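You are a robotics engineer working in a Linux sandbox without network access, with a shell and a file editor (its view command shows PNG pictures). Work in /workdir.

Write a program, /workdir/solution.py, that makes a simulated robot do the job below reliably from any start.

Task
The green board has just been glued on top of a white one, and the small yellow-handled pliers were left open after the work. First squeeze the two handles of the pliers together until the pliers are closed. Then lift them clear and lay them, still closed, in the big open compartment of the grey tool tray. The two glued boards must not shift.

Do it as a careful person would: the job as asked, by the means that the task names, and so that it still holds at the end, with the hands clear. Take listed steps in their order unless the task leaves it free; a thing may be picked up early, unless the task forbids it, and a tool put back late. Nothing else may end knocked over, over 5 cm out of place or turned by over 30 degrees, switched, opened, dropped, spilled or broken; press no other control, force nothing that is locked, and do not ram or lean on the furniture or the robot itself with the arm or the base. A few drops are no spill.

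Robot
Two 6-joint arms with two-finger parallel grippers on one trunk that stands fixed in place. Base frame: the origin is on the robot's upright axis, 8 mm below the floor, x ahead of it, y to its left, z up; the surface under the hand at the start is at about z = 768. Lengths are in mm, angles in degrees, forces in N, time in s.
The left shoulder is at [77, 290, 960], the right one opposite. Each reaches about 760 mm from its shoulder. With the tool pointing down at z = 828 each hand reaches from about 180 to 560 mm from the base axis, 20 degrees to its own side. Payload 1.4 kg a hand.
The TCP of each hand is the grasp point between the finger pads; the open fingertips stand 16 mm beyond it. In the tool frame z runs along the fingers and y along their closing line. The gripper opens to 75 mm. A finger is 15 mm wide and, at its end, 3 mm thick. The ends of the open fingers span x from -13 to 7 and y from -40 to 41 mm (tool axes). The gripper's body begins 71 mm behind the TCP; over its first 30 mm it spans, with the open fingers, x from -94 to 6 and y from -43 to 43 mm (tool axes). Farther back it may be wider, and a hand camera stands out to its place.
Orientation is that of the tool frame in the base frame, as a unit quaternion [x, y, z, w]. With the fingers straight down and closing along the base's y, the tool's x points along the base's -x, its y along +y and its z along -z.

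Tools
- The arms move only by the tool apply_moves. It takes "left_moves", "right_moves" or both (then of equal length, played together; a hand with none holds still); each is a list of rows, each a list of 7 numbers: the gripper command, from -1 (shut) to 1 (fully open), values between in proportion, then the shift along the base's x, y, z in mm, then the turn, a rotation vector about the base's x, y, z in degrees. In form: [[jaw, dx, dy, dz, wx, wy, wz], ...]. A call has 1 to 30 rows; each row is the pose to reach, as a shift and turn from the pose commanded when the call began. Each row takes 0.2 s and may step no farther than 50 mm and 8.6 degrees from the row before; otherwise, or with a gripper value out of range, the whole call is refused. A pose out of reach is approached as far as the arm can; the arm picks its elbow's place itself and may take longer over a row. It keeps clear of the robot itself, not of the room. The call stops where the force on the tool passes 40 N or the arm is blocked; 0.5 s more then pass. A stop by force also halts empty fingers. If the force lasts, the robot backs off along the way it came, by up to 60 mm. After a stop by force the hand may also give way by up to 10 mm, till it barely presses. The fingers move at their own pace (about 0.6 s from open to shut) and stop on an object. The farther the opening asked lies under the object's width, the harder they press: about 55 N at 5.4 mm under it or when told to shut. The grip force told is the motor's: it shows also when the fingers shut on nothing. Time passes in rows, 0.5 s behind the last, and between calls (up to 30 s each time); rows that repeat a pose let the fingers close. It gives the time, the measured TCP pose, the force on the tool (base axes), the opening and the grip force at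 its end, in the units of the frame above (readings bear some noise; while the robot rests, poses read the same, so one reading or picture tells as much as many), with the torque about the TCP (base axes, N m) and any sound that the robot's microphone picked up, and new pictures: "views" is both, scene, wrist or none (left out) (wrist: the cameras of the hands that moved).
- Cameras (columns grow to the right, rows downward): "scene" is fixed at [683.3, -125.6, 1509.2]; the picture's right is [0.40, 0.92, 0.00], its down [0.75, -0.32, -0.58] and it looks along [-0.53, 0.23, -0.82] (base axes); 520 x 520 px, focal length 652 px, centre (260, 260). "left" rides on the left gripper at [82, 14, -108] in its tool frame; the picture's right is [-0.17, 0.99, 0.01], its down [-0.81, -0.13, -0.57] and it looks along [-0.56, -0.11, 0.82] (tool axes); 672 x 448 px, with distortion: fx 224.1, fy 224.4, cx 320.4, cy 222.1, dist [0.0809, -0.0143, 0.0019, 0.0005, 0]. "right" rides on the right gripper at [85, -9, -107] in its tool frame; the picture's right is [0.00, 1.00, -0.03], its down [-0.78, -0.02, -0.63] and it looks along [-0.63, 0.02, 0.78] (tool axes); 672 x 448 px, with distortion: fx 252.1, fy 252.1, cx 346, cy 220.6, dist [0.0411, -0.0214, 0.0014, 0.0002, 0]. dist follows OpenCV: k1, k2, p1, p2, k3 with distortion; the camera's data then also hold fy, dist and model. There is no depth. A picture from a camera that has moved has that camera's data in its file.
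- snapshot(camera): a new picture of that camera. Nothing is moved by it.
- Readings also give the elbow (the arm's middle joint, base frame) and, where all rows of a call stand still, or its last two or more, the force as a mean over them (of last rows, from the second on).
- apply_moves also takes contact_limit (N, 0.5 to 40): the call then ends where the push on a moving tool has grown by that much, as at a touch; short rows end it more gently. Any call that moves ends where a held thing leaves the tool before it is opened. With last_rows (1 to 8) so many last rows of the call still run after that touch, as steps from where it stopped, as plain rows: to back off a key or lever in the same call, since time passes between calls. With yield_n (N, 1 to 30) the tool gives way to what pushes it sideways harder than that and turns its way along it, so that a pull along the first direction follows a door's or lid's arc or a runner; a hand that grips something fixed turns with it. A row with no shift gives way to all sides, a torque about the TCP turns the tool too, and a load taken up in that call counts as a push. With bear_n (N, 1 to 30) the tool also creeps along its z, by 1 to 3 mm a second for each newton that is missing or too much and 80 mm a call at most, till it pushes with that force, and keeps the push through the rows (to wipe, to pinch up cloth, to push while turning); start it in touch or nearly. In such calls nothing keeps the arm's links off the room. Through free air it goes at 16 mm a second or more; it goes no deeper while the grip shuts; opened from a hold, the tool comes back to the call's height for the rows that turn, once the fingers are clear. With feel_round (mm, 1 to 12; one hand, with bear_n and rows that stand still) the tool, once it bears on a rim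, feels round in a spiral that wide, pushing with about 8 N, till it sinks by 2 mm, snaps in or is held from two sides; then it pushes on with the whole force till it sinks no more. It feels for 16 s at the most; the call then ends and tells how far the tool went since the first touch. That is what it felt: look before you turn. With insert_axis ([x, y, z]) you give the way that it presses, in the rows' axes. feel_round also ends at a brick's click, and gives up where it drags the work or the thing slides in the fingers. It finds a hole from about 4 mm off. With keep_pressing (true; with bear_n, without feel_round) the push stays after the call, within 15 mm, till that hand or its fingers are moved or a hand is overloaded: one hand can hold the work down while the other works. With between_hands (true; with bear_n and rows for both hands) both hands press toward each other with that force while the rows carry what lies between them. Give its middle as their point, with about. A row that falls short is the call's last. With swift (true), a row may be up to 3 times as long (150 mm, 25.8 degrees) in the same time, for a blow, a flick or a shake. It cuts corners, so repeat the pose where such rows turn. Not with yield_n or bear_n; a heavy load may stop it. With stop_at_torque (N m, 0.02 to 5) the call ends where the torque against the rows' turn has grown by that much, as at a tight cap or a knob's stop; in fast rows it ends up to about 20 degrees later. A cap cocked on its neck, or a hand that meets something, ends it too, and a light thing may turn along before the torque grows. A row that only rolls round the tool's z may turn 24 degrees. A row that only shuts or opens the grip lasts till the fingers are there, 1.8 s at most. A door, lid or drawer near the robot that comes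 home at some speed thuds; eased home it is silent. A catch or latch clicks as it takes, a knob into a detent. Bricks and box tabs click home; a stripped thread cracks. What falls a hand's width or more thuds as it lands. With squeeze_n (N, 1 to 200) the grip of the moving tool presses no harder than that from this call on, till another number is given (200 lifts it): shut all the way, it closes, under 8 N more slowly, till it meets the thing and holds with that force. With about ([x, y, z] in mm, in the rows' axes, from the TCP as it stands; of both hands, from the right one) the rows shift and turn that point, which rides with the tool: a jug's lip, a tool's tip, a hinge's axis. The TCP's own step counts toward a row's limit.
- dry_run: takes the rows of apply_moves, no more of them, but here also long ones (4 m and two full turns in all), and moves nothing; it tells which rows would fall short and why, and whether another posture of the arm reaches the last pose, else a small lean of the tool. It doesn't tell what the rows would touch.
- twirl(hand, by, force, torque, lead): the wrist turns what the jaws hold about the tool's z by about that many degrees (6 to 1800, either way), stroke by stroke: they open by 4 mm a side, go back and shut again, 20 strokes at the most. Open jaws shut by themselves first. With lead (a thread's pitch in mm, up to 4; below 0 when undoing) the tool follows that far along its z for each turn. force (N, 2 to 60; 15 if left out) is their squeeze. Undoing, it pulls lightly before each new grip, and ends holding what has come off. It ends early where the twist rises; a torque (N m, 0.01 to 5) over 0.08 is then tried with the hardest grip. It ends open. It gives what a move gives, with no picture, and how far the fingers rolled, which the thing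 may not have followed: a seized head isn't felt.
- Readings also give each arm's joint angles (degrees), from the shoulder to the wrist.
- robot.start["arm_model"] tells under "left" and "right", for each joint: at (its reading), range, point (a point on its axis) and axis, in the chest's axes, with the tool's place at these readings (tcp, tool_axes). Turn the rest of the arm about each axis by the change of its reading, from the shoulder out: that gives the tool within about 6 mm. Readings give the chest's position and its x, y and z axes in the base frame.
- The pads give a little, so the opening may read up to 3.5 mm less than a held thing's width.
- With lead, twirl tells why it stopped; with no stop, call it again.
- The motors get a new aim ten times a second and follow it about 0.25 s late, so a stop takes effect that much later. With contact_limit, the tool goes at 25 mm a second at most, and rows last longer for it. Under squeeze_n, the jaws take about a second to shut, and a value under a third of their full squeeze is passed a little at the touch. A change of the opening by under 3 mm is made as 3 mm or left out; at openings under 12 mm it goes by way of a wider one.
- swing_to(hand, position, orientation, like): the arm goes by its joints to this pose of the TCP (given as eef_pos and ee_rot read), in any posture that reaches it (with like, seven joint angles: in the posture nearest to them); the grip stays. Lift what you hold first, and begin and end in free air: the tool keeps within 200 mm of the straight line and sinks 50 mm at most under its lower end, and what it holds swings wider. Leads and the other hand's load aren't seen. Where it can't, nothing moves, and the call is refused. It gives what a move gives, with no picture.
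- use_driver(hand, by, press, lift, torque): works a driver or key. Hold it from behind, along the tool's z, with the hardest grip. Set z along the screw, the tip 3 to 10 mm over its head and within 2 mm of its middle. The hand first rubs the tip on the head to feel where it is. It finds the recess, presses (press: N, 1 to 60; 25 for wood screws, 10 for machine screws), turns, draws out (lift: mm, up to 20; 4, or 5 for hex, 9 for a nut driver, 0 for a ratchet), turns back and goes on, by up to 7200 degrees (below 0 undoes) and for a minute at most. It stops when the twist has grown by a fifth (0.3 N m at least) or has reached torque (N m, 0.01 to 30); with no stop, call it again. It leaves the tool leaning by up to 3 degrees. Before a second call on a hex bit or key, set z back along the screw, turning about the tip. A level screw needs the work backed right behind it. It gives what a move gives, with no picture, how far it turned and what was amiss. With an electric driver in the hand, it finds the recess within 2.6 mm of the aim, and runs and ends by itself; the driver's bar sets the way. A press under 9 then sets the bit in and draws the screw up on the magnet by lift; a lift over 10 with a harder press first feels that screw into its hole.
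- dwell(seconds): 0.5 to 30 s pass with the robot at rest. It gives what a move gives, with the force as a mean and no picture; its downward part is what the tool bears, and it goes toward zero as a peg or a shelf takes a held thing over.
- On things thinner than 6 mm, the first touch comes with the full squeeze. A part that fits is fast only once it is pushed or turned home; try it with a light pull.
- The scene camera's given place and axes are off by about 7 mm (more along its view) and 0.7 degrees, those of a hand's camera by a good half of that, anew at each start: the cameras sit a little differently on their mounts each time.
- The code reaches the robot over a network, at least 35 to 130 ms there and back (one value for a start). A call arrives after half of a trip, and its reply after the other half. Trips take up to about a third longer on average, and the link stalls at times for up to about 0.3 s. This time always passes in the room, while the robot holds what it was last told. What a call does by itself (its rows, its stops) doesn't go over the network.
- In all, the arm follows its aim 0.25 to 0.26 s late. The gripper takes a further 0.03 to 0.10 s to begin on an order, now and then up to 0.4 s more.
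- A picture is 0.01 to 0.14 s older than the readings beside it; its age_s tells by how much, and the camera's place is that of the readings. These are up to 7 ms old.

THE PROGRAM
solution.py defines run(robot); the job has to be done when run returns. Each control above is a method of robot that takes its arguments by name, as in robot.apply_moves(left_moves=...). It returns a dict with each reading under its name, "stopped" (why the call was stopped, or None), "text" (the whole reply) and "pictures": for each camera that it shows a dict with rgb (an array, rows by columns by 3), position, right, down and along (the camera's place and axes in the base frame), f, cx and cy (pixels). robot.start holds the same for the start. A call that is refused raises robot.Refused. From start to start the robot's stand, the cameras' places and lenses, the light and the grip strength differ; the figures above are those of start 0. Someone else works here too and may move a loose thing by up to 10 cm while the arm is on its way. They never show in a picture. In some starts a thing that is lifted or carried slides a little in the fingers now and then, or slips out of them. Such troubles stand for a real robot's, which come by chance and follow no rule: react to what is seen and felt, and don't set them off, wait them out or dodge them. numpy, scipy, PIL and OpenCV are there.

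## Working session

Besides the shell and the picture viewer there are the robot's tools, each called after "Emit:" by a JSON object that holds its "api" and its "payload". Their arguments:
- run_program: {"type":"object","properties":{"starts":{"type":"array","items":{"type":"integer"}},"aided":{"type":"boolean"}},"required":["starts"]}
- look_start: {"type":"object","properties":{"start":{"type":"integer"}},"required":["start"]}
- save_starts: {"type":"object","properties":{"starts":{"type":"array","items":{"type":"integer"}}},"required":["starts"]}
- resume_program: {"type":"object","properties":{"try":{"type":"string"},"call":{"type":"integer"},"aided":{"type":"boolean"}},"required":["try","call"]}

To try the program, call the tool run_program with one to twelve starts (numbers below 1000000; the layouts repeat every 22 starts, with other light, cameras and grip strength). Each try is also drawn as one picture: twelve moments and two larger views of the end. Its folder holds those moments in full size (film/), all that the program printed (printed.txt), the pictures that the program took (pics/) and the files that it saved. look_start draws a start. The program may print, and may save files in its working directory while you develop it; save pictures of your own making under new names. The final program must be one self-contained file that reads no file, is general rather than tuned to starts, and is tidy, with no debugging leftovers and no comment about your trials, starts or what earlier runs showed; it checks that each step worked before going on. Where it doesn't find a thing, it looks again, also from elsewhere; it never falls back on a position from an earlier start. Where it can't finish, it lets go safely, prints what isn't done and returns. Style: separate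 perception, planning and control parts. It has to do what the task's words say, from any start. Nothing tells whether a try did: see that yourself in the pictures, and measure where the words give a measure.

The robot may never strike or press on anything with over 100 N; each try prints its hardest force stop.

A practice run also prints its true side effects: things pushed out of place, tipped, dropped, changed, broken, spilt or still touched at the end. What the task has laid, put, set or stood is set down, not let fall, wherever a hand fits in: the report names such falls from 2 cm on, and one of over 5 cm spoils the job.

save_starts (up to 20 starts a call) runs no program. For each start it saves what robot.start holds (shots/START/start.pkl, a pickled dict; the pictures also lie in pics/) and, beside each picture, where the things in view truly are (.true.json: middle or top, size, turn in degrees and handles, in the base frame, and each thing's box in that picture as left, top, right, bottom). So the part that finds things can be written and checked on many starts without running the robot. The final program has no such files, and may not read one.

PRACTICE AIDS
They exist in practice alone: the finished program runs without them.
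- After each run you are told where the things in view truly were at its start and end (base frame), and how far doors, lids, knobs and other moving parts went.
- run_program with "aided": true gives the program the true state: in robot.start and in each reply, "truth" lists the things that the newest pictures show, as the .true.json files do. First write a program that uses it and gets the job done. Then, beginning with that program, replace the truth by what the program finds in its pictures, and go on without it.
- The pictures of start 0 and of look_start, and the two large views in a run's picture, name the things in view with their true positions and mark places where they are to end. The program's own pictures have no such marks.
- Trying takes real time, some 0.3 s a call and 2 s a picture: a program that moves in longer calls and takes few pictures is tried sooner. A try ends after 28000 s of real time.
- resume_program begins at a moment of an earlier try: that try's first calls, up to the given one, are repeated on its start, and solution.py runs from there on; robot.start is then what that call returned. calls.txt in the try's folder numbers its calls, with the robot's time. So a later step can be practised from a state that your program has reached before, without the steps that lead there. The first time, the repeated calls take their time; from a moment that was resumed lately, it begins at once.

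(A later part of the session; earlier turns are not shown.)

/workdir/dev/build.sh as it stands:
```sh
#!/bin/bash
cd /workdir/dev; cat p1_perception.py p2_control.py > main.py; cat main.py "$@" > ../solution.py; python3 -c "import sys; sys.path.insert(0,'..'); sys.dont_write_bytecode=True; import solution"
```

```bash
cd /workdir/dev && sed -n 1,330p p1_perception.py
```

```text
"""Squeeze the small pliers shut and lay them in the big compartment of the tool tray.

The arm's readings are too rough for handles that are 7 mm thick, so the right hand
finds its own place with its camera: the fingertips tell how the camera is mounted,
the board's outline or the tray's bit holes tell where the camera is.

Lengths are in mm and angles in degrees. A pose is a 4 x 4 matrix.
"""
from contextlib import suppress
from dataclasses import dataclass, replace
from itertools import chain, product

import cv2
import numpy as np
from scipy.ndimage import map_coordinates
from scipy.optimize import least_squares
from scipy.spatial import KDTree
from scipy.spatial.transform import Rotation

# ======================================================================= shapes

ROUGH_TABLE_Z = 765.0           # only seeds the search; the cameras measure the height
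SCENE_TILT_DOUBT, HAND_TILT_DOUBT = 0.7, 6.0        # how far the cameras' given axes are off

# A finger, in the tool frame.
TIP_Z = 16.0                    # where it is seen to end
TIP_END = 16.85                 # where it touches
TIP_FRONT, TIP_BACK = 5.0, -6.7
TIP_THICKNESS = 2.7
PAD_REACH = 9.0                 # of the pad's back edge behind the TCP, at the handles' height
PAD_GIVE = 2.0                  # of both pads under the full squeeze
TIP_INSET = 0.25                # of the visible inner face behind the pad
FINGER_FLARE = 0.18             # growth of the thickness per mm of height
FINGER_RAKE = 0.8               # retreat of the back edge per mm of height

# The glued boards. Frame: middle of the green top face.
BOARD_HALF = np.array([60.0, 50.0])
BOARD_THICKNESS = 12.0
BOARD_BEVEL = 1.5
STACK_HEIGHT = 2 * BOARD_THICKNESS

# The pliers at size 1. Frame: the pivot, x toward the handles.
HANDLE_FROM, HANDLE_TO = 16.0, 61.0
HANDLE_MIDDLE = (HANDLE_FROM + HANDLE_TO) / 2
HANDLE_RADIUS = 4.0
BALANCE_POINT = 20.0            # held here, they hang level
NOSE_LENGTH, NOSE_RADIUS = 35.5, 2.0
PIVOT_HEIGHT, PIVOT_RADIUS = 5.0, 5.5
OPEN_SPREAD, SHUT_SPREAD = 12.5, 4.5        # angle of each handle to the middle line

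# The tray at size 1. Frame: its middle, at the height of the plate with the bit holes.
PLATE_HEIGHT = 19.2
RIM_Z, FLOOR_Z = 5.8, -16.4
RIM_HALF = np.array([87.5, 98.2])
RIM_WIDTH = 5.0
HOLE_PITCH = np.array([7.83, 6.13])
HOLES = np.array([[-71.2 + (i - j % 2 / 2) * HOLE_PITCH[0], -76.9 + j * HOLE_PITCH[1], 0.0]
                  for j in range(7) for i in range(15)])
PLATE_MIDDLE = np.array([-21.0, -64.0])
PLATE_HALF = np.array([64.0, 31.0])
BAY_MIDDLE = np.array([-20.5, 31.0])        # the big compartment
BAY_HALF = np.array([63.5, 63.5])
SCREWDRIVER_RADIUS = 7.0

UP = np.array([0.0, 0.0, 1.0])


# ===================================================================== geometry

def make_pose(position, rotation=Rotation.identity()):
    pose = np.eye(4)
    pose[:3, :3], pose[:3, 3] = rotation.as_matrix(), position
    return pose


def level_pose(position, yaw):
    return make_pose(position, Rotation.from_euler("z", yaw, degrees=True))


def levelled(pose, z):
    return level_pose([*pose[:2, 3], z], yaw_of(pose))


def step_pose(step):
    """The pose for a shift and a rotation vector."""
    return make_pose(step[:3], Rotation.from_rotvec(step[3:6], degrees=True))


def step_between(start, goal):
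    """The shift and the rotation vector, in base axes, that lead from start to goal."""
    turn = Rotation.from_matrix(goal[:3, :3] @ start[:3, :3].T)
    return np.r_[goal[:3, 3] - start[:3, 3], turn.as_rotvec(degrees=True)]


def stepped(pose, step):
    """The pose shifted and turned about its own origin, in base axes."""
    turn = Rotation.from_rotvec(step[3:6], degrees=True)
    return make_pose(pose[:3, 3] + step[:3], turn * Rotation.from_matrix(pose[:3, :3]))


def raised(pose, height):
    return make_pose(UP * height) @ pose


def inverse(pose):
    return np.linalg.inv(pose)


def transform(pose, points):
    return np.asarray(points, float) @ pose[:3, :3].T + pose[:3, 3]


def yaw_of(pose):
    return np.degrees(np.arctan2(pose[1, 0], pose[0, 0]))


def tilt_of(pose):
    return np.degrees(np.arccos(min(1.0, abs(pose[2, 2]))))


def unit(vectors):
    return vectors / np.linalg.norm(vectors, axis=-1, keepdims=True)


def box_distance(points, middle, half):
    """Distance in x and y of points from a rectangle, below 0 inside it."""
    over = np.abs(np.asarray(points)[..., :2] - middle) - half
    return np.linalg.norm(np.maximum(over, 0), axis=-1) + np.minimum(over.max(axis=-1), 0)


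def softened(residuals, width):
    """Residuals whose squares grow only logarithmically beyond the width."""
    return np.sign(residuals) * width * np.sqrt(np.log1p((residuals / width) ** 2))


# =================================================================== perception

@dataclass
class Tray:
    pose: np.ndarray
    size: float

    def to_base(self, points):
        return transform(self.pose, np.asarray(points) * self.size)

    def from_base(self, points):
        return transform(inverse(self.pose), points) / self.size

    def scaled(self, eye, ratio):
        """The tray that is so many times as big and looks the same from the eye."""
        return Tray(make_pose((self.pose[:3, 3] - eye) * (ratio - 1)) @ self.pose, self.size * ratio)

    def stood_on(self, table_z, eye):
        """The tray that stands level on the table and looks the same from the eye."""
        foot = self.to_base(HOLES.mean(axis=0) - UP * PLATE_HEIGHT)
        tray = self.scaled(eye, (table_z - eye[2]) / (foot[2] - eye[2]))
        return replace(tray, pose=levelled(tray.pose, table_z + PLATE_HEIGHT * tray.size))


@dataclass
class Pliers:
    pose: np.ndarray
    size: float
    spread: float

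    @property
    def slope(self):
        """How steeply the middle line rises toward the handles."""
        return np.degrees(np.arcsin(self.pose[2, 0]))

    @property
    def shut(self):
        return self.spread < SHUT_SPREAD + 1.5

    def width_at(self, distance):
        """The width over all, by the distance from the pivot at size 1."""
        if distance < -PIVOT_RADIUS:
            return 2 * self.size * NOSE_RADIUS
        handles = distance * np.tan(np.radians(self.spread)) + HANDLE_RADIUS
        return 2 * self.size * max(handles, PIVOT_RADIUS)

    def along(self, distances):
        """Points on the middle line, by their distances from the pivot at size 1."""
        return transform(self.pose, np.multiply.outer(distances, [self.size, 0, 0]))


class View:
    """A picture, balanced so that the table is white, with its camera's lens and pose."""

    def __init__(self, picture, tilt_doubt):
        self.tilt_doubt = tilt_doubt
        rgb = np.asarray(picture["rgb"], np.float32)
        brightness = rgb.mean(axis=2)
        self.rgb = rgb / np.median(rgb[brightness >= np.percentile(brightness, 70)], axis=0)
        self.grey = self.rgb.mean(axis=2)
        axes = np.column_stack([picture["right"], picture["down"], picture["along"]])
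        self.pose = make_pose(picture["position"], Rotation.from_matrix(axes))
        self.focal = np.array([picture["f"], picture.get("fy", picture["f"])])
        self.centre = np.array([picture["cx"], picture["cy"]]) - 0.5
        self.dist = np.asarray(picture.get("dist", np.zeros(5)), float)

    @property
    def eye(self):
        return self.pose[:3, 3]

    def _distorted(self, flat):
        k1, k2, p1, p2, k3 = self.dist
        x, y = flat[..., 0], flat[..., 1]
        r2 = np.minimum(x * x + y * y, 3.0)         # the polynomial folds back farther out
        gain = 1 + r2 * (k1 + r2 * (k2 + r2 * k3))
        return np.stack([x * gain + 2 * p1 * x * y + p2 * (r2 + 2 * x * x),
                         y * gain + 2 * p2 * x * y + p1 * (r2 + 2 * y * y)], axis=-1)

    def pixels(self, points):
        seen = transform(inverse(self.pose), points)
        flat = seen[..., :2] / np.maximum(seen[..., 2:], 1.0)
        return self._distorted(flat) * self.focal + self.centre

    def rays(self, pixels):
        flat = wanted = (np.asarray(pixels, float) - self.centre) / self.focal
        for _ in range(10):
            flat = flat + wanted - self._distorted(flat)
        return unit(np.insert(flat, 2, 1.0, axis=-1)) @ self.pose[:3, :3].T

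    def on_level(self, pixels, z):
        """Where the pixels' rays meet the height z."""
        rays = self.rays(pixels)
        return self.eye + rays * (z - self.eye[2]) / np.minimum(rays[..., 2:], -0.02)

    def holds(self, pixels, margin=2):
        limit = np.array(self.grey.shape[::-1]) - 1 - margin
        return np.all((pixels >= margin) & (pixels <= limit), axis=-1)

    def yellow(self, dimness=0.08):
        """How yellow each pixel is, whatever its shade, down to about this brightness."""
        red, green, blue = cv2.split(self.rgb)
        return ((np.minimum(red, green) - blue - 2 * np.maximum(green - red, 0))
                / (np.maximum(red, green) + dimness))

    def green(self):
        red, green, blue = cv2.split(cv2.GaussianBlur(self.rgb, (0, 0), 1.0))
        return (green - blue - 2 * np.maximum(red - green, 0)) / (green + 0.1)

    def blue(self):
        red, _, blue = cv2.split(cv2.GaussianBlur(self.rgb, (0, 0), 1.0))
        return (blue - red) / (blue + 0.1)


def sample(image, pixels, order=1):
    return map_coordinates(image, [pixels[..., 1], pixels[..., 0]], order=order, mode="nearest")


def blobs(mask, least):
    """The pixels of each connected patch of the mask, the biggest first."""
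    _, labels, stats, _ = cv2.connectedComponentsWithStats(mask.astype(np.uint8))
    areas = stats[1:, cv2.CC_STAT_AREA]
    return [np.argwhere(labels == k + 1)[:, ::-1] for k in np.argsort(-areas) if areas[k] >= least]


def in_work_area(points):
    return box_distance(points, [400, -50], [280, 450]) < 0


def fit_outline(view, image, guess, outline, doubt, reaches, colour=None):
    """Fit a dark thing's outline to the picture; give its pose and the edge points that agree.

    outline(pose) gives points of the outline with the directions along it and outward.
    doubt is how far each of the pose's six numbers may be off, reaches are the search
    widths in pixels, and colour is a map that has to be higher inside than outside.
    """
    image = cv2.GaussianBlur(image, (0, 0), 0.6)
    step = np.zeros(6)
    for reach in reaches:
        pose = guess @ step_pose(step)
        points, along, outward = outline(pose)
        at, ahead, beyond = (view.pixels(transform(pose, points + shift))
                             for shift in (0, along, outward))
        normals = unit((ahead - at)[:, ::-1] * [1, -1])
        normals *= np.sign(np.sum((beyond - at) * normals, axis=1))[:, None]
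        offsets = np.linspace(-reach, reach, 81)
        lines = at[:, None] + offsets[:, None] * normals[:, None]
        rise = np.gradient(sample(image, lines, order=3), offsets, axis=1) * view.holds(lines)
        if colour is not None:
            aside = 3 * normals[:, None]
            rise *= sample(colour, lines - aside) - sample(colour, lines + aside) > 0.08
        edges = at + offsets[rise.argmax(axis=1), None] * normals
        found = rise.max(axis=1) > 0.04

        def misses(trial):
            where = view.pixels(transform(guess @ step_pose(trial), points))
            return np.sum((where - edges) * normals, axis=1) * found

        width = reach / 4
        step = least_squares(lambda trial: np.r_[softened(misses(trial), width) / width,
                                                 trial / doubt], step).x
    return guess @ step_pose(step), found & (np.abs(misses(step)) < 0.6)


def finger_outline(opening):
    """The outline of both fingers' ends as the hand's camera sees it, in the tool frame."""
    inner = opening / 2 + TIP_INSET
    outer = inner + TIP_THICKNESS
    finger = (
        [([TIP_FRONT, outer + FINGER_FLARE * h, TIP_Z - h], [0, FINGER_FLARE, -1], [0, 1, 0])
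         for h in np.linspace(4, 24, 14)]
        + [([TIP_FRONT, inner + TIP_THICKNESS * part, TIP_Z], [0, 1, 0], [1, 0, 0])
           for part in np.linspace(0.4, 0.65, 4)]
        + [([x, inner, TIP_Z], [1, 0, 0], [0, -1, 0])
           for x in np.linspace(TIP_FRONT - 3, TIP_BACK + 3, 6)]
        + [([TIP_BACK - FINGER_RAKE * h, inner, TIP_Z - h], [FINGER_RAKE, 0, 1], [0, -1, 0])
           for h in np.linspace(4, 20, 14)])
    both = np.concatenate([np.array(finger), np.array(finger) * [1, -1, 1]])
    return both[:, 0], both[:, 1], both[:, 2]


def find_fingers(view, tool, opening):
    """The tool's pose by the fingers in the picture, and the share of their outline that agrees."""
    points, along, outward = finger_outline(opening)
    shade = cv2.GaussianBlur(np.log(view.grey + 0.05), (0, 0), 1.0)
    shifts = np.array(list(product(np.arange(-10, 10.1), np.arange(-10, 10.1, 2),
                                   np.arange(-15, 15.1, 3)))) @ view.pose[:3, :3].T
    outside, inside = (sample(shade, view.pixels(transform(tool, points + side * outward)
                                                 + shifts[:, None])) for side in (1.3, -1.3))
    guess = make_pose(shifts[np.minimum(outside - inside, 0.7).mean(axis=1).argmax()]) @ tool
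    pose, agree = fit_outline(view, view.grey, guess, lambda _: (points, along, outward),
                              np.array([10, 10, 10, 0.4, 0.4, 0.4]), (3, 2, 1.5, 1.5))
    return pose, agree.mean()


def fit_board(view, guess):
```

```bash
cd /workdir/dev && sed -n 330,613p p1_perception.py
```

```text
def fit_board(view, guess):
    """The green board's pose near a guess, and how much of its worst side agrees."""
    def outline(pose):
        eye = transform(inverse(pose), view.eye)
        rows = []
        for axis, side in product((0, 1), (-1, 1)):
            outward, along = side * np.eye(3)[axis], np.eye(3)[1 - axis]
            flank_shows = side * eye[axis] > BOARD_HALF[axis]
            depth = BOARD_THICKNESS - BOARD_BEVEL if flank_shows else BOARD_BEVEL
            core = outward * (BOARD_HALF[axis] - BOARD_BEVEL) - UP * depth
            grazed = unit(np.cross(core - eye, along))
            middle = core + grazed * np.sign(grazed @ outward) * BOARD_BEVEL
            rows += [(middle + along * part * (BOARD_HALF[1 - axis] - 5), along, outward)
                     for part in np.linspace(-1, 1, 40)]
        return np.array(rows).transpose(1, 0, 2)

    doubt = np.array([30, 30, 30, view.tilt_doubt, view.tilt_doubt, 15])
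    pose, agree = fit_outline(view, view.rgb[..., 2], guess, outline, doubt,
                              (16, 8, 4, 2, 1.5), view.green())
    return pose, agree.reshape(4, -1).mean(axis=1).min() * (tilt_of(pose) < 12)


def find_board(view, table_z, known):
    """The green board's pose, where it is known to be or anywhere else in the picture, or None."""
    top = table_z + STACK_HEIGHT
    guesses = [] if known is None else [known]
    for patch in blobs((view.green() > 0.15) | (view.yellow() > 0.3), 800):
        spots = view.on_level(patch, top - 3)
        middle, sides, yaw = cv2.minAreaRect(spots[:, :2].astype(np.float32))
        misfit = np.sort(sides)[::-1] / (2 * BOARD_HALF) - 1
        if in_work_area(middle) and np.abs(misfit).max() < 0.3:
            guesses += [level_pose([*middle, top], yaw + turn) for turn in (0, 90)]
    pose, agreement = max((fit_board(view, guess) for guess in guesses),
                          key=lambda fit: fit[1], default=(None, 0))
    if agreement < 0.25:
        return None
    reversed_ = known is not None and pose[:3, 0] @ known[:3, 0] < 0
    return pose @ level_pose([0, 0, 0], 180 * reversed_)


def hole_map(view, pose, half, cell):
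    """A map of a plane, round the pose's origin, that is high at small dark spots."""
    x, y = np.meshgrid(*(np.arange(-h, h + cell / 2, cell) for h in half))
    points = transform(pose, np.stack([x, y, np.zeros_like(x)], axis=-1))
    pixels = view.pixels(points)
    plane = sample(view.grey, pixels)
    around = cv2.morphologyEx(plane, cv2.MORPH_CLOSE, np.ones((int(7 / cell) | 1,) * 2))
    dark = (around - plane) / (around + 0.15) * view.holds(pixels)
    return cv2.GaussianBlur(dark.astype(np.float32), (0, 0), 0.9 / cell), points


def match_holes(view, middle):
    """The level pose and the size with which the bit holes fit best near a point."""
    cell, half = 1.25, 55
    dark, points = hole_map(view, make_pose(middle), (100, 100), cell)
    dark -= cv2.GaussianBlur(dark, (0, 0), 3 / cell)
    pattern = HOLES - HOLES.mean(axis=0)
    best = (-np.inf,)
    for yaw, size in product(np.arange(0, 180, 2.0), np.arange(0.88, 1.13, 0.03)):
        spots = transform(level_pose([0, 0, 0], yaw), pattern * size)[:, :2] / cell
        stencil = np.zeros((2 * half + 1,) * 2, np.float32)
        stencil[tuple(np.rint(spots + half).astype(int).T[::-1])] = 1
        _, score, _, (column, row) = cv2.minMaxLoc(cv2.matchTemplate(dark, stencil, cv2.TM_CCORR))
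        if score > best[0]:
            best = (score, level_pose(points[row + half, column + half], yaw), size)
    _, pose, size = best
    return Tray(pose @ make_pose(-HOLES.mean(axis=0) * size), size)


def spot_holes(view, tray):
    """The dark spots next to where the holes should be, which are real, and which are in view."""
    offsets = np.array(list(product(np.arange(-3, 3.1, 0.5), repeat=2)))
    border = np.abs(offsets).max(axis=1) > 2.7
    pixels = view.pixels(tray.to_base(HOLES[:, None] + np.insert(offsets, 2, 0, axis=1)))
    shade = sample(view.grey, pixels)
    around, deepest = np.median(shade[:, border], axis=1), shade.min(axis=1)
    weights = np.maximum((0.6 * around + 0.4 * deepest)[:, None] - shade, 1e-9)
    weights /= weights.sum(axis=1, keepdims=True)
    real = (around - deepest > 0.15 * (around + 0.15)) & (weights[:, border].sum(axis=1) < 0.12)
    in_picture = view.holds(pixels).all(axis=1)
    behind_finger = around < 0.6 * np.sum(around * real) / max(real.sum(), 1)
    return np.einsum("ij,ijk->ik", weights, pixels), real & in_picture, in_picture & ~behind_finger


def fit_holes(view, tray):
    """Refine a tray's pose by its bit holes; give the tray and the number of holes that agree."""
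    def varied(step):
        return replace(tray, pose=tray.pose @ step_pose(step))

    step, doubt = np.zeros(6), np.array([20, 20, 20, 5, 5, 10])
    for width in (2.0, 1.0, 0.5):
        spots, real, _ = spot_holes(view, varied(step))

        def misses(trial):
            return (view.pixels(varied(trial).to_base(HOLES)) - spots)[real]

        step = least_squares(lambda trial: np.r_[softened(misses(trial).ravel(), width) / width,
                                                 trial / doubt], step).x
    return varied(step), np.sum(np.linalg.norm(misses(step), axis=1) < 0.7)


def rim_contrast(view, tray):
    """How much darker than their surroundings the places are where the rim should be."""
    contrasts = []
    for axis, side in product((0, 1), (-1, 1)):
        outward, along = side * np.eye(3)[axis], np.eye(3)[1 - axis]
        rim = (outward * RIM_HALF[axis] + UP * RIM_Z
               + np.outer(np.linspace(-0.85, 0.85, 30) * RIM_HALF[1 - axis], along))
        pixels = view.pixels(tray.to_base(rim[:, None] + np.outer([-6, -1, 0, 1, 6], outward)))
        shade = np.log(sample(view.grey, pixels) + 0.1)
        contrast = np.minimum(shade[:, 0] + 0.15, shade[:, -1]) - shade[:, 1:-1].mean(axis=1)
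        contrasts.append(np.clip(contrast, -0.05, 0.2) * view.holds(pixels).all(axis=1))
    return np.mean(contrasts) / 0.2


def tray_likeness(view, tray, clearness):
    """How well the holes and the rim of a tray match the picture, as a number of holes.

    The clearer the picture shows holes, from 0 to 1, the more a missing one counts.
    """
    _, real, in_view = spot_holes(view, tray)
    return real.sum() - 2 * clearness * np.sum(in_view & ~real) + 25 * rim_contrast(view, tray)


def find_tray(view, table_z, size):
    """The tray of this size, by its bit holes and its rim, or None."""
    dark, points = hole_map(view, make_pose([380, 0, table_z + PLATE_HEIGHT]), (240, 330), 1.5)
    for window in ((1, 9), (9, 1)):                 # lines are no holes
        dark = dark - cv2.morphologyEx(dark, cv2.MORPH_OPEN, np.ones(window))
    density = cv2.GaussianBlur(dark, (0, 0), 9)
    for _ in range(3):
        row, column = np.unravel_index(density.argmax(), density.shape)
        cv2.circle(density, (int(column), int(row)), 40, 0, -1)
        tray, agreeing = fit_holes(view, match_holes(view, points[row, column]))
        if agreeing < 15:
            continue

        # The holes repeat, so the pattern's ends and the rim have to tell which is which.
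        middle = HOLES.mean(axis=0) + [HOLE_PITCH[0] * 3 / 14, 0, 0]
        shifts = [np.r_[HOLE_PITCH * [i + j % 2 / 2, j], 0]
                  for i, j in product(range(-9, 10), range(-3, 4))]
        choices = [replace(tray, pose=tray.pose @ level_pose((middle + shift) * tray.size, turn)
                           @ make_pose(-middle * tray.size))
                   for shift, turn in product(shifts, (0, 180))]
        _, real, in_view = spot_holes(view, tray)
        clearness = (real.sum() / np.sum(real | in_view)) ** 2
        tray = max(choices, key=lambda choice: tray_likeness(view, choice, clearness))

        tray, agreeing = fit_holes(view, tray.scaled(view.eye, size / tray.size))
        enough = np.clip(0.7 * spot_holes(view, tray)[2].sum(), 18, 35)
        if agreeing >= enough and rim_contrast(view, tray) > 0.1 and tilt_of(tray.pose) < 12:
            return tray
    return None


def share_table(board, tray):
    """Whether the boards and the tray, as they were seen, stand on the same plane."""
    seen = inverse(tray.pose) @ board
    return tilt_of(seen) < 1.5 and abs(seen[2, 3] + PLATE_HEIGHT * tray.size - STACK_HEIGHT) < 6


def find_screwdriver(view, tray):
    """Points, in the tray's frame, along the line of a blue tool in the big compartment."""
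    height = tray.to_base([0, 0, FLOOR_Z + SCREWDRIVER_RADIUS])[2]
    for patch in blobs(view.blue() > 0.35, 60):
        spots = tray.from_base(view.on_level(patch, height))[:, :2]
        middle = spots.mean(axis=0)
        if box_distance(middle, BAY_MIDDLE, BAY_HALF) < 0:
            direction = np.linalg.svd(spots - middle, full_matrices=False)[2][0]
            return middle + np.outer(np.arange(-90, 91, 3), direction)
    return None


def handle_cover(pliers, sight, radius):
    """How far each ray of a sight is covered by a handle, from 0 to 1."""
    cover = 0
    start = transform(inverse(pliers.pose), sight.eye) / pliers.size
    rays = sight.rays @ pliers.pose[:3, :3]
    for angle in np.radians([-pliers.spread, pliers.spread]):
        axis = np.array([np.cos(angle), np.sin(angle), 0])
        slant = rays @ axis
        square = np.maximum(1 - slant ** 2, 1e-3)
        aside = np.abs(np.cross(rays, axis) @ start) / np.sqrt(square)
        along = (start @ axis - slant * (rays @ start)) / square
        bulge = slant * np.sqrt(np.maximum(radius ** 2 - aside ** 2, 0) / square)
        depth = np.min([radius - aside, along - bulge - HANDLE_FROM,
                        HANDLE_TO - along + np.abs(bulge)], axis=0)
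        cover = cover + 0.5 + 0.5 * np.tanh(depth / sight.blur)
    return np.minimum(cover, 1)


@dataclass
class HandleSight:
    """What one picture shows of the handles: how yellow each ray round them is."""
    eye: np.ndarray
    rays: np.ndarray
    cover: np.ndarray
    blur: float

    def middle_at(self, z):
        ray = self.cover @ self.rays
        return self.eye + ray * (z - self.eye[2]) / ray[2]


def sight_handles(view, z):
    """The yellow handles, lying at about the height z, or None."""
    vivid = cv2.blur(view.yellow(dimness=0.6), (5, 5))
    pixels = np.argwhere(vivid > 0.08)[:, ::-1]
    spots = view.on_level(pixels, z)
    strengths = vivid[pixels[:, 1], pixels[:, 0]] * in_work_area(spots)
    if not strengths.any():
        return None
    eye, best = view.eye, strengths.argmax()
    pixel_size = np.linalg.norm(spots[best] - eye) / view.focal[0]

    yellow = view.yellow()
    smooth = cv2.blur(yellow, (3, 3))
    ring = [transform(level_pose(spots[best], yaw), [60, 0, 0]) for yaw in range(0, 360, 20)]
    region = np.zeros(yellow.shape, np.uint8)
    region = cv2.fillPoly(region, [np.rint(view.pixels(ring)).astype(np.int32)], 1) > 0
    full, ground = smooth[pixels[best, 1], pixels[best, 0]], np.percentile(smooth[region], 75)
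    patches = blobs(region & (smooth > 0.45 * full + 0.55 * ground), 20)
    if full - ground < 0.12 or not patches:
        return None
    core = np.zeros(yellow.shape, np.uint8)
    for patch in patches:
        if vivid[patch[:, 1], patch[:, 0]].max() > 0.6 * strengths[best]:
            core[patch[:, 1], patch[:, 0]] = 1
    near, wide = (cv2.dilate(core, np.ones((k, k))) > 0 for k in (7, 15))
    peak = np.maximum(cv2.dilate(smooth, np.ones((7, 7))) - ground, 0.6 * (full - ground))
    cover = np.clip(((yellow - ground) / peak - 0.3) / 0.5, 0, 1)
    return HandleSight(eye, view.rays(np.argwhere(wide)[:, ::-1]), (cover * near)[wide], pixel_size)


def between_fingers(sight, tool, opening):
    """The sight without the rays that the fingers block."""
    eye, rays = transform(inverse(tool), sight.eye), sight.rays @ tool[:3, :3]
    at_front = eye + rays * (TIP_FRONT + 1 - eye[0]) / np.minimum(rays[:, :1], -1e-3)
    at_tips = eye + rays * (TIP_Z - eye[2]) / rays[:, 2:]
    aside = np.maximum(np.abs(at_front[:, 1]), np.abs(at_tips[:, 1]))
    clear = (at_front[:, 2] > TIP_Z) | (aside < opening / 2 - 0.5)
    return replace(sight, rays=sight.rays[clear], cover=sight.cover[clear])


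def fit_pliers(sights, like, free=()):
    """The pliers that fit the sights best, or None if nothing fits.

    Place and heading are always measured. Of "spread", "size", "height" and "slope", those
    named in free are measured too, and the others are taken over from the pliers like.
    """
    kept = np.array([like.spread, 100 * like.size, like.along(HANDLE_MIDDLE)[2], like.slope])
    loose = np.isin(["spread", "size", "height", "slope"], free)

    def varied(values):
        x, y, yaw = values[:3]
        spread, percent, z, slope = np.where(loose, values[4:], kept)
        turn = Rotation.from_euler("ZY", [yaw, -slope], degrees=True)
        pose = make_pose([x, y, z], turn) @ make_pose([-HANDLE_MIDDLE * percent / 100, 0, 0])
        return Pliers(pose, percent / 100, abs(spread))

    def misses(values):
        pliers, radius = varied(values), values[3]          # blur makes handles look thicker
        return np.concatenate([handle_cover(pliers, s, radius) - s.cover for s in sights]
                              + [(values[4:] - kept) / 50, [2 * (radius - HANDLE_RADIUS)]])

    if min(np.sum(s.cover) for s in sights) < 30:
        return None
    x, y, _ = sights[0].middle_at(kept[2])
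    starts = sorted((np.r_[x, y, yaw, HANDLE_RADIUS, spread, kept[1:]] for yaw in range(0, 360, 15)
                     for spread in ((SHUT_SPREAD, OPEN_SPREAD) if loose[0] else kept[:1])),
                    key=lambda values: np.sum(misses(values) ** 2))
    starts = [start + turn * np.eye(8)[2] for start in starts[:2] for turn in (0, 180)]
    best = min((least_squares(misses, start, ftol=1e-4, max_nfev=30) for start in starts),
               key=lambda fit: fit.cost)
    pliers = varied(best.x)
    fits = 2 * best.cost < 0.2 * sum(np.sum(s.cover ** 2) for s in sights)
    return pliers if fits and 0.75 < pliers.size < 1.3 else None


def crossing_height(first, second):
    """The height at which two sights of the handles come closest to each other."""
    gap = first.middle_at(0) - second.middle_at(0)
    change = first.middle_at(1) - second.middle_at(1) - gap
    return -(gap @ change) / (change @ change)
```

```bash
cd /workdir/dev && ./build.sh && awk 'length>100' ../solution.py | wc -l && tail -5 ../solution.py && cat ev.py | head -40 && ls ../runs | tail -5
```

```text
14
        print("Done: the pliers lie closed in the tray's big compartment.")
    except (Failure, Setback, robot.Refused) as reason:
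        print(f"Not done: the pliers don't lie closed in the tray, because {reason}.")
    finally:
        job.withdraw()
"""pliers' true pose at the events of runs"""
import sys,pickle,glob,re,numpy as np
for run in [g for a in sys.argv[1:] for g in sorted(glob.glob('/workdir/runs/'+a))]:
    L=pickle.load(open(run+'/log.pkl','rb')); print(run.split('/')[-1])
    def tr(i):
        for t in L[min(i,len(L)-1)][2].get('truth') or []:
            if t['name']=='small pliers': return ' '.join(str(int(x)) for x in [*t['centre'],t['yaw'],t.get('tilt',0)])
    for l in open(run+'/out.txt'):
        m=re.match(r'\[(\d+) (\d+)s\] (.*)',l)
        if m and re.search('plan_grip|plan_pull|squeeze|lift |DROP|carry RAISED t|lay ',l):
            i=int(m[1]); print(' ',i,m[2]+'s',m[3].replace('array','').replace('the right arm stopped: stopped ','')[:52],'|',tr(i),'| o',L[i][2].get('right_opening'))
031_start54
031_start55
031_start56
031_start57
031_start58
```

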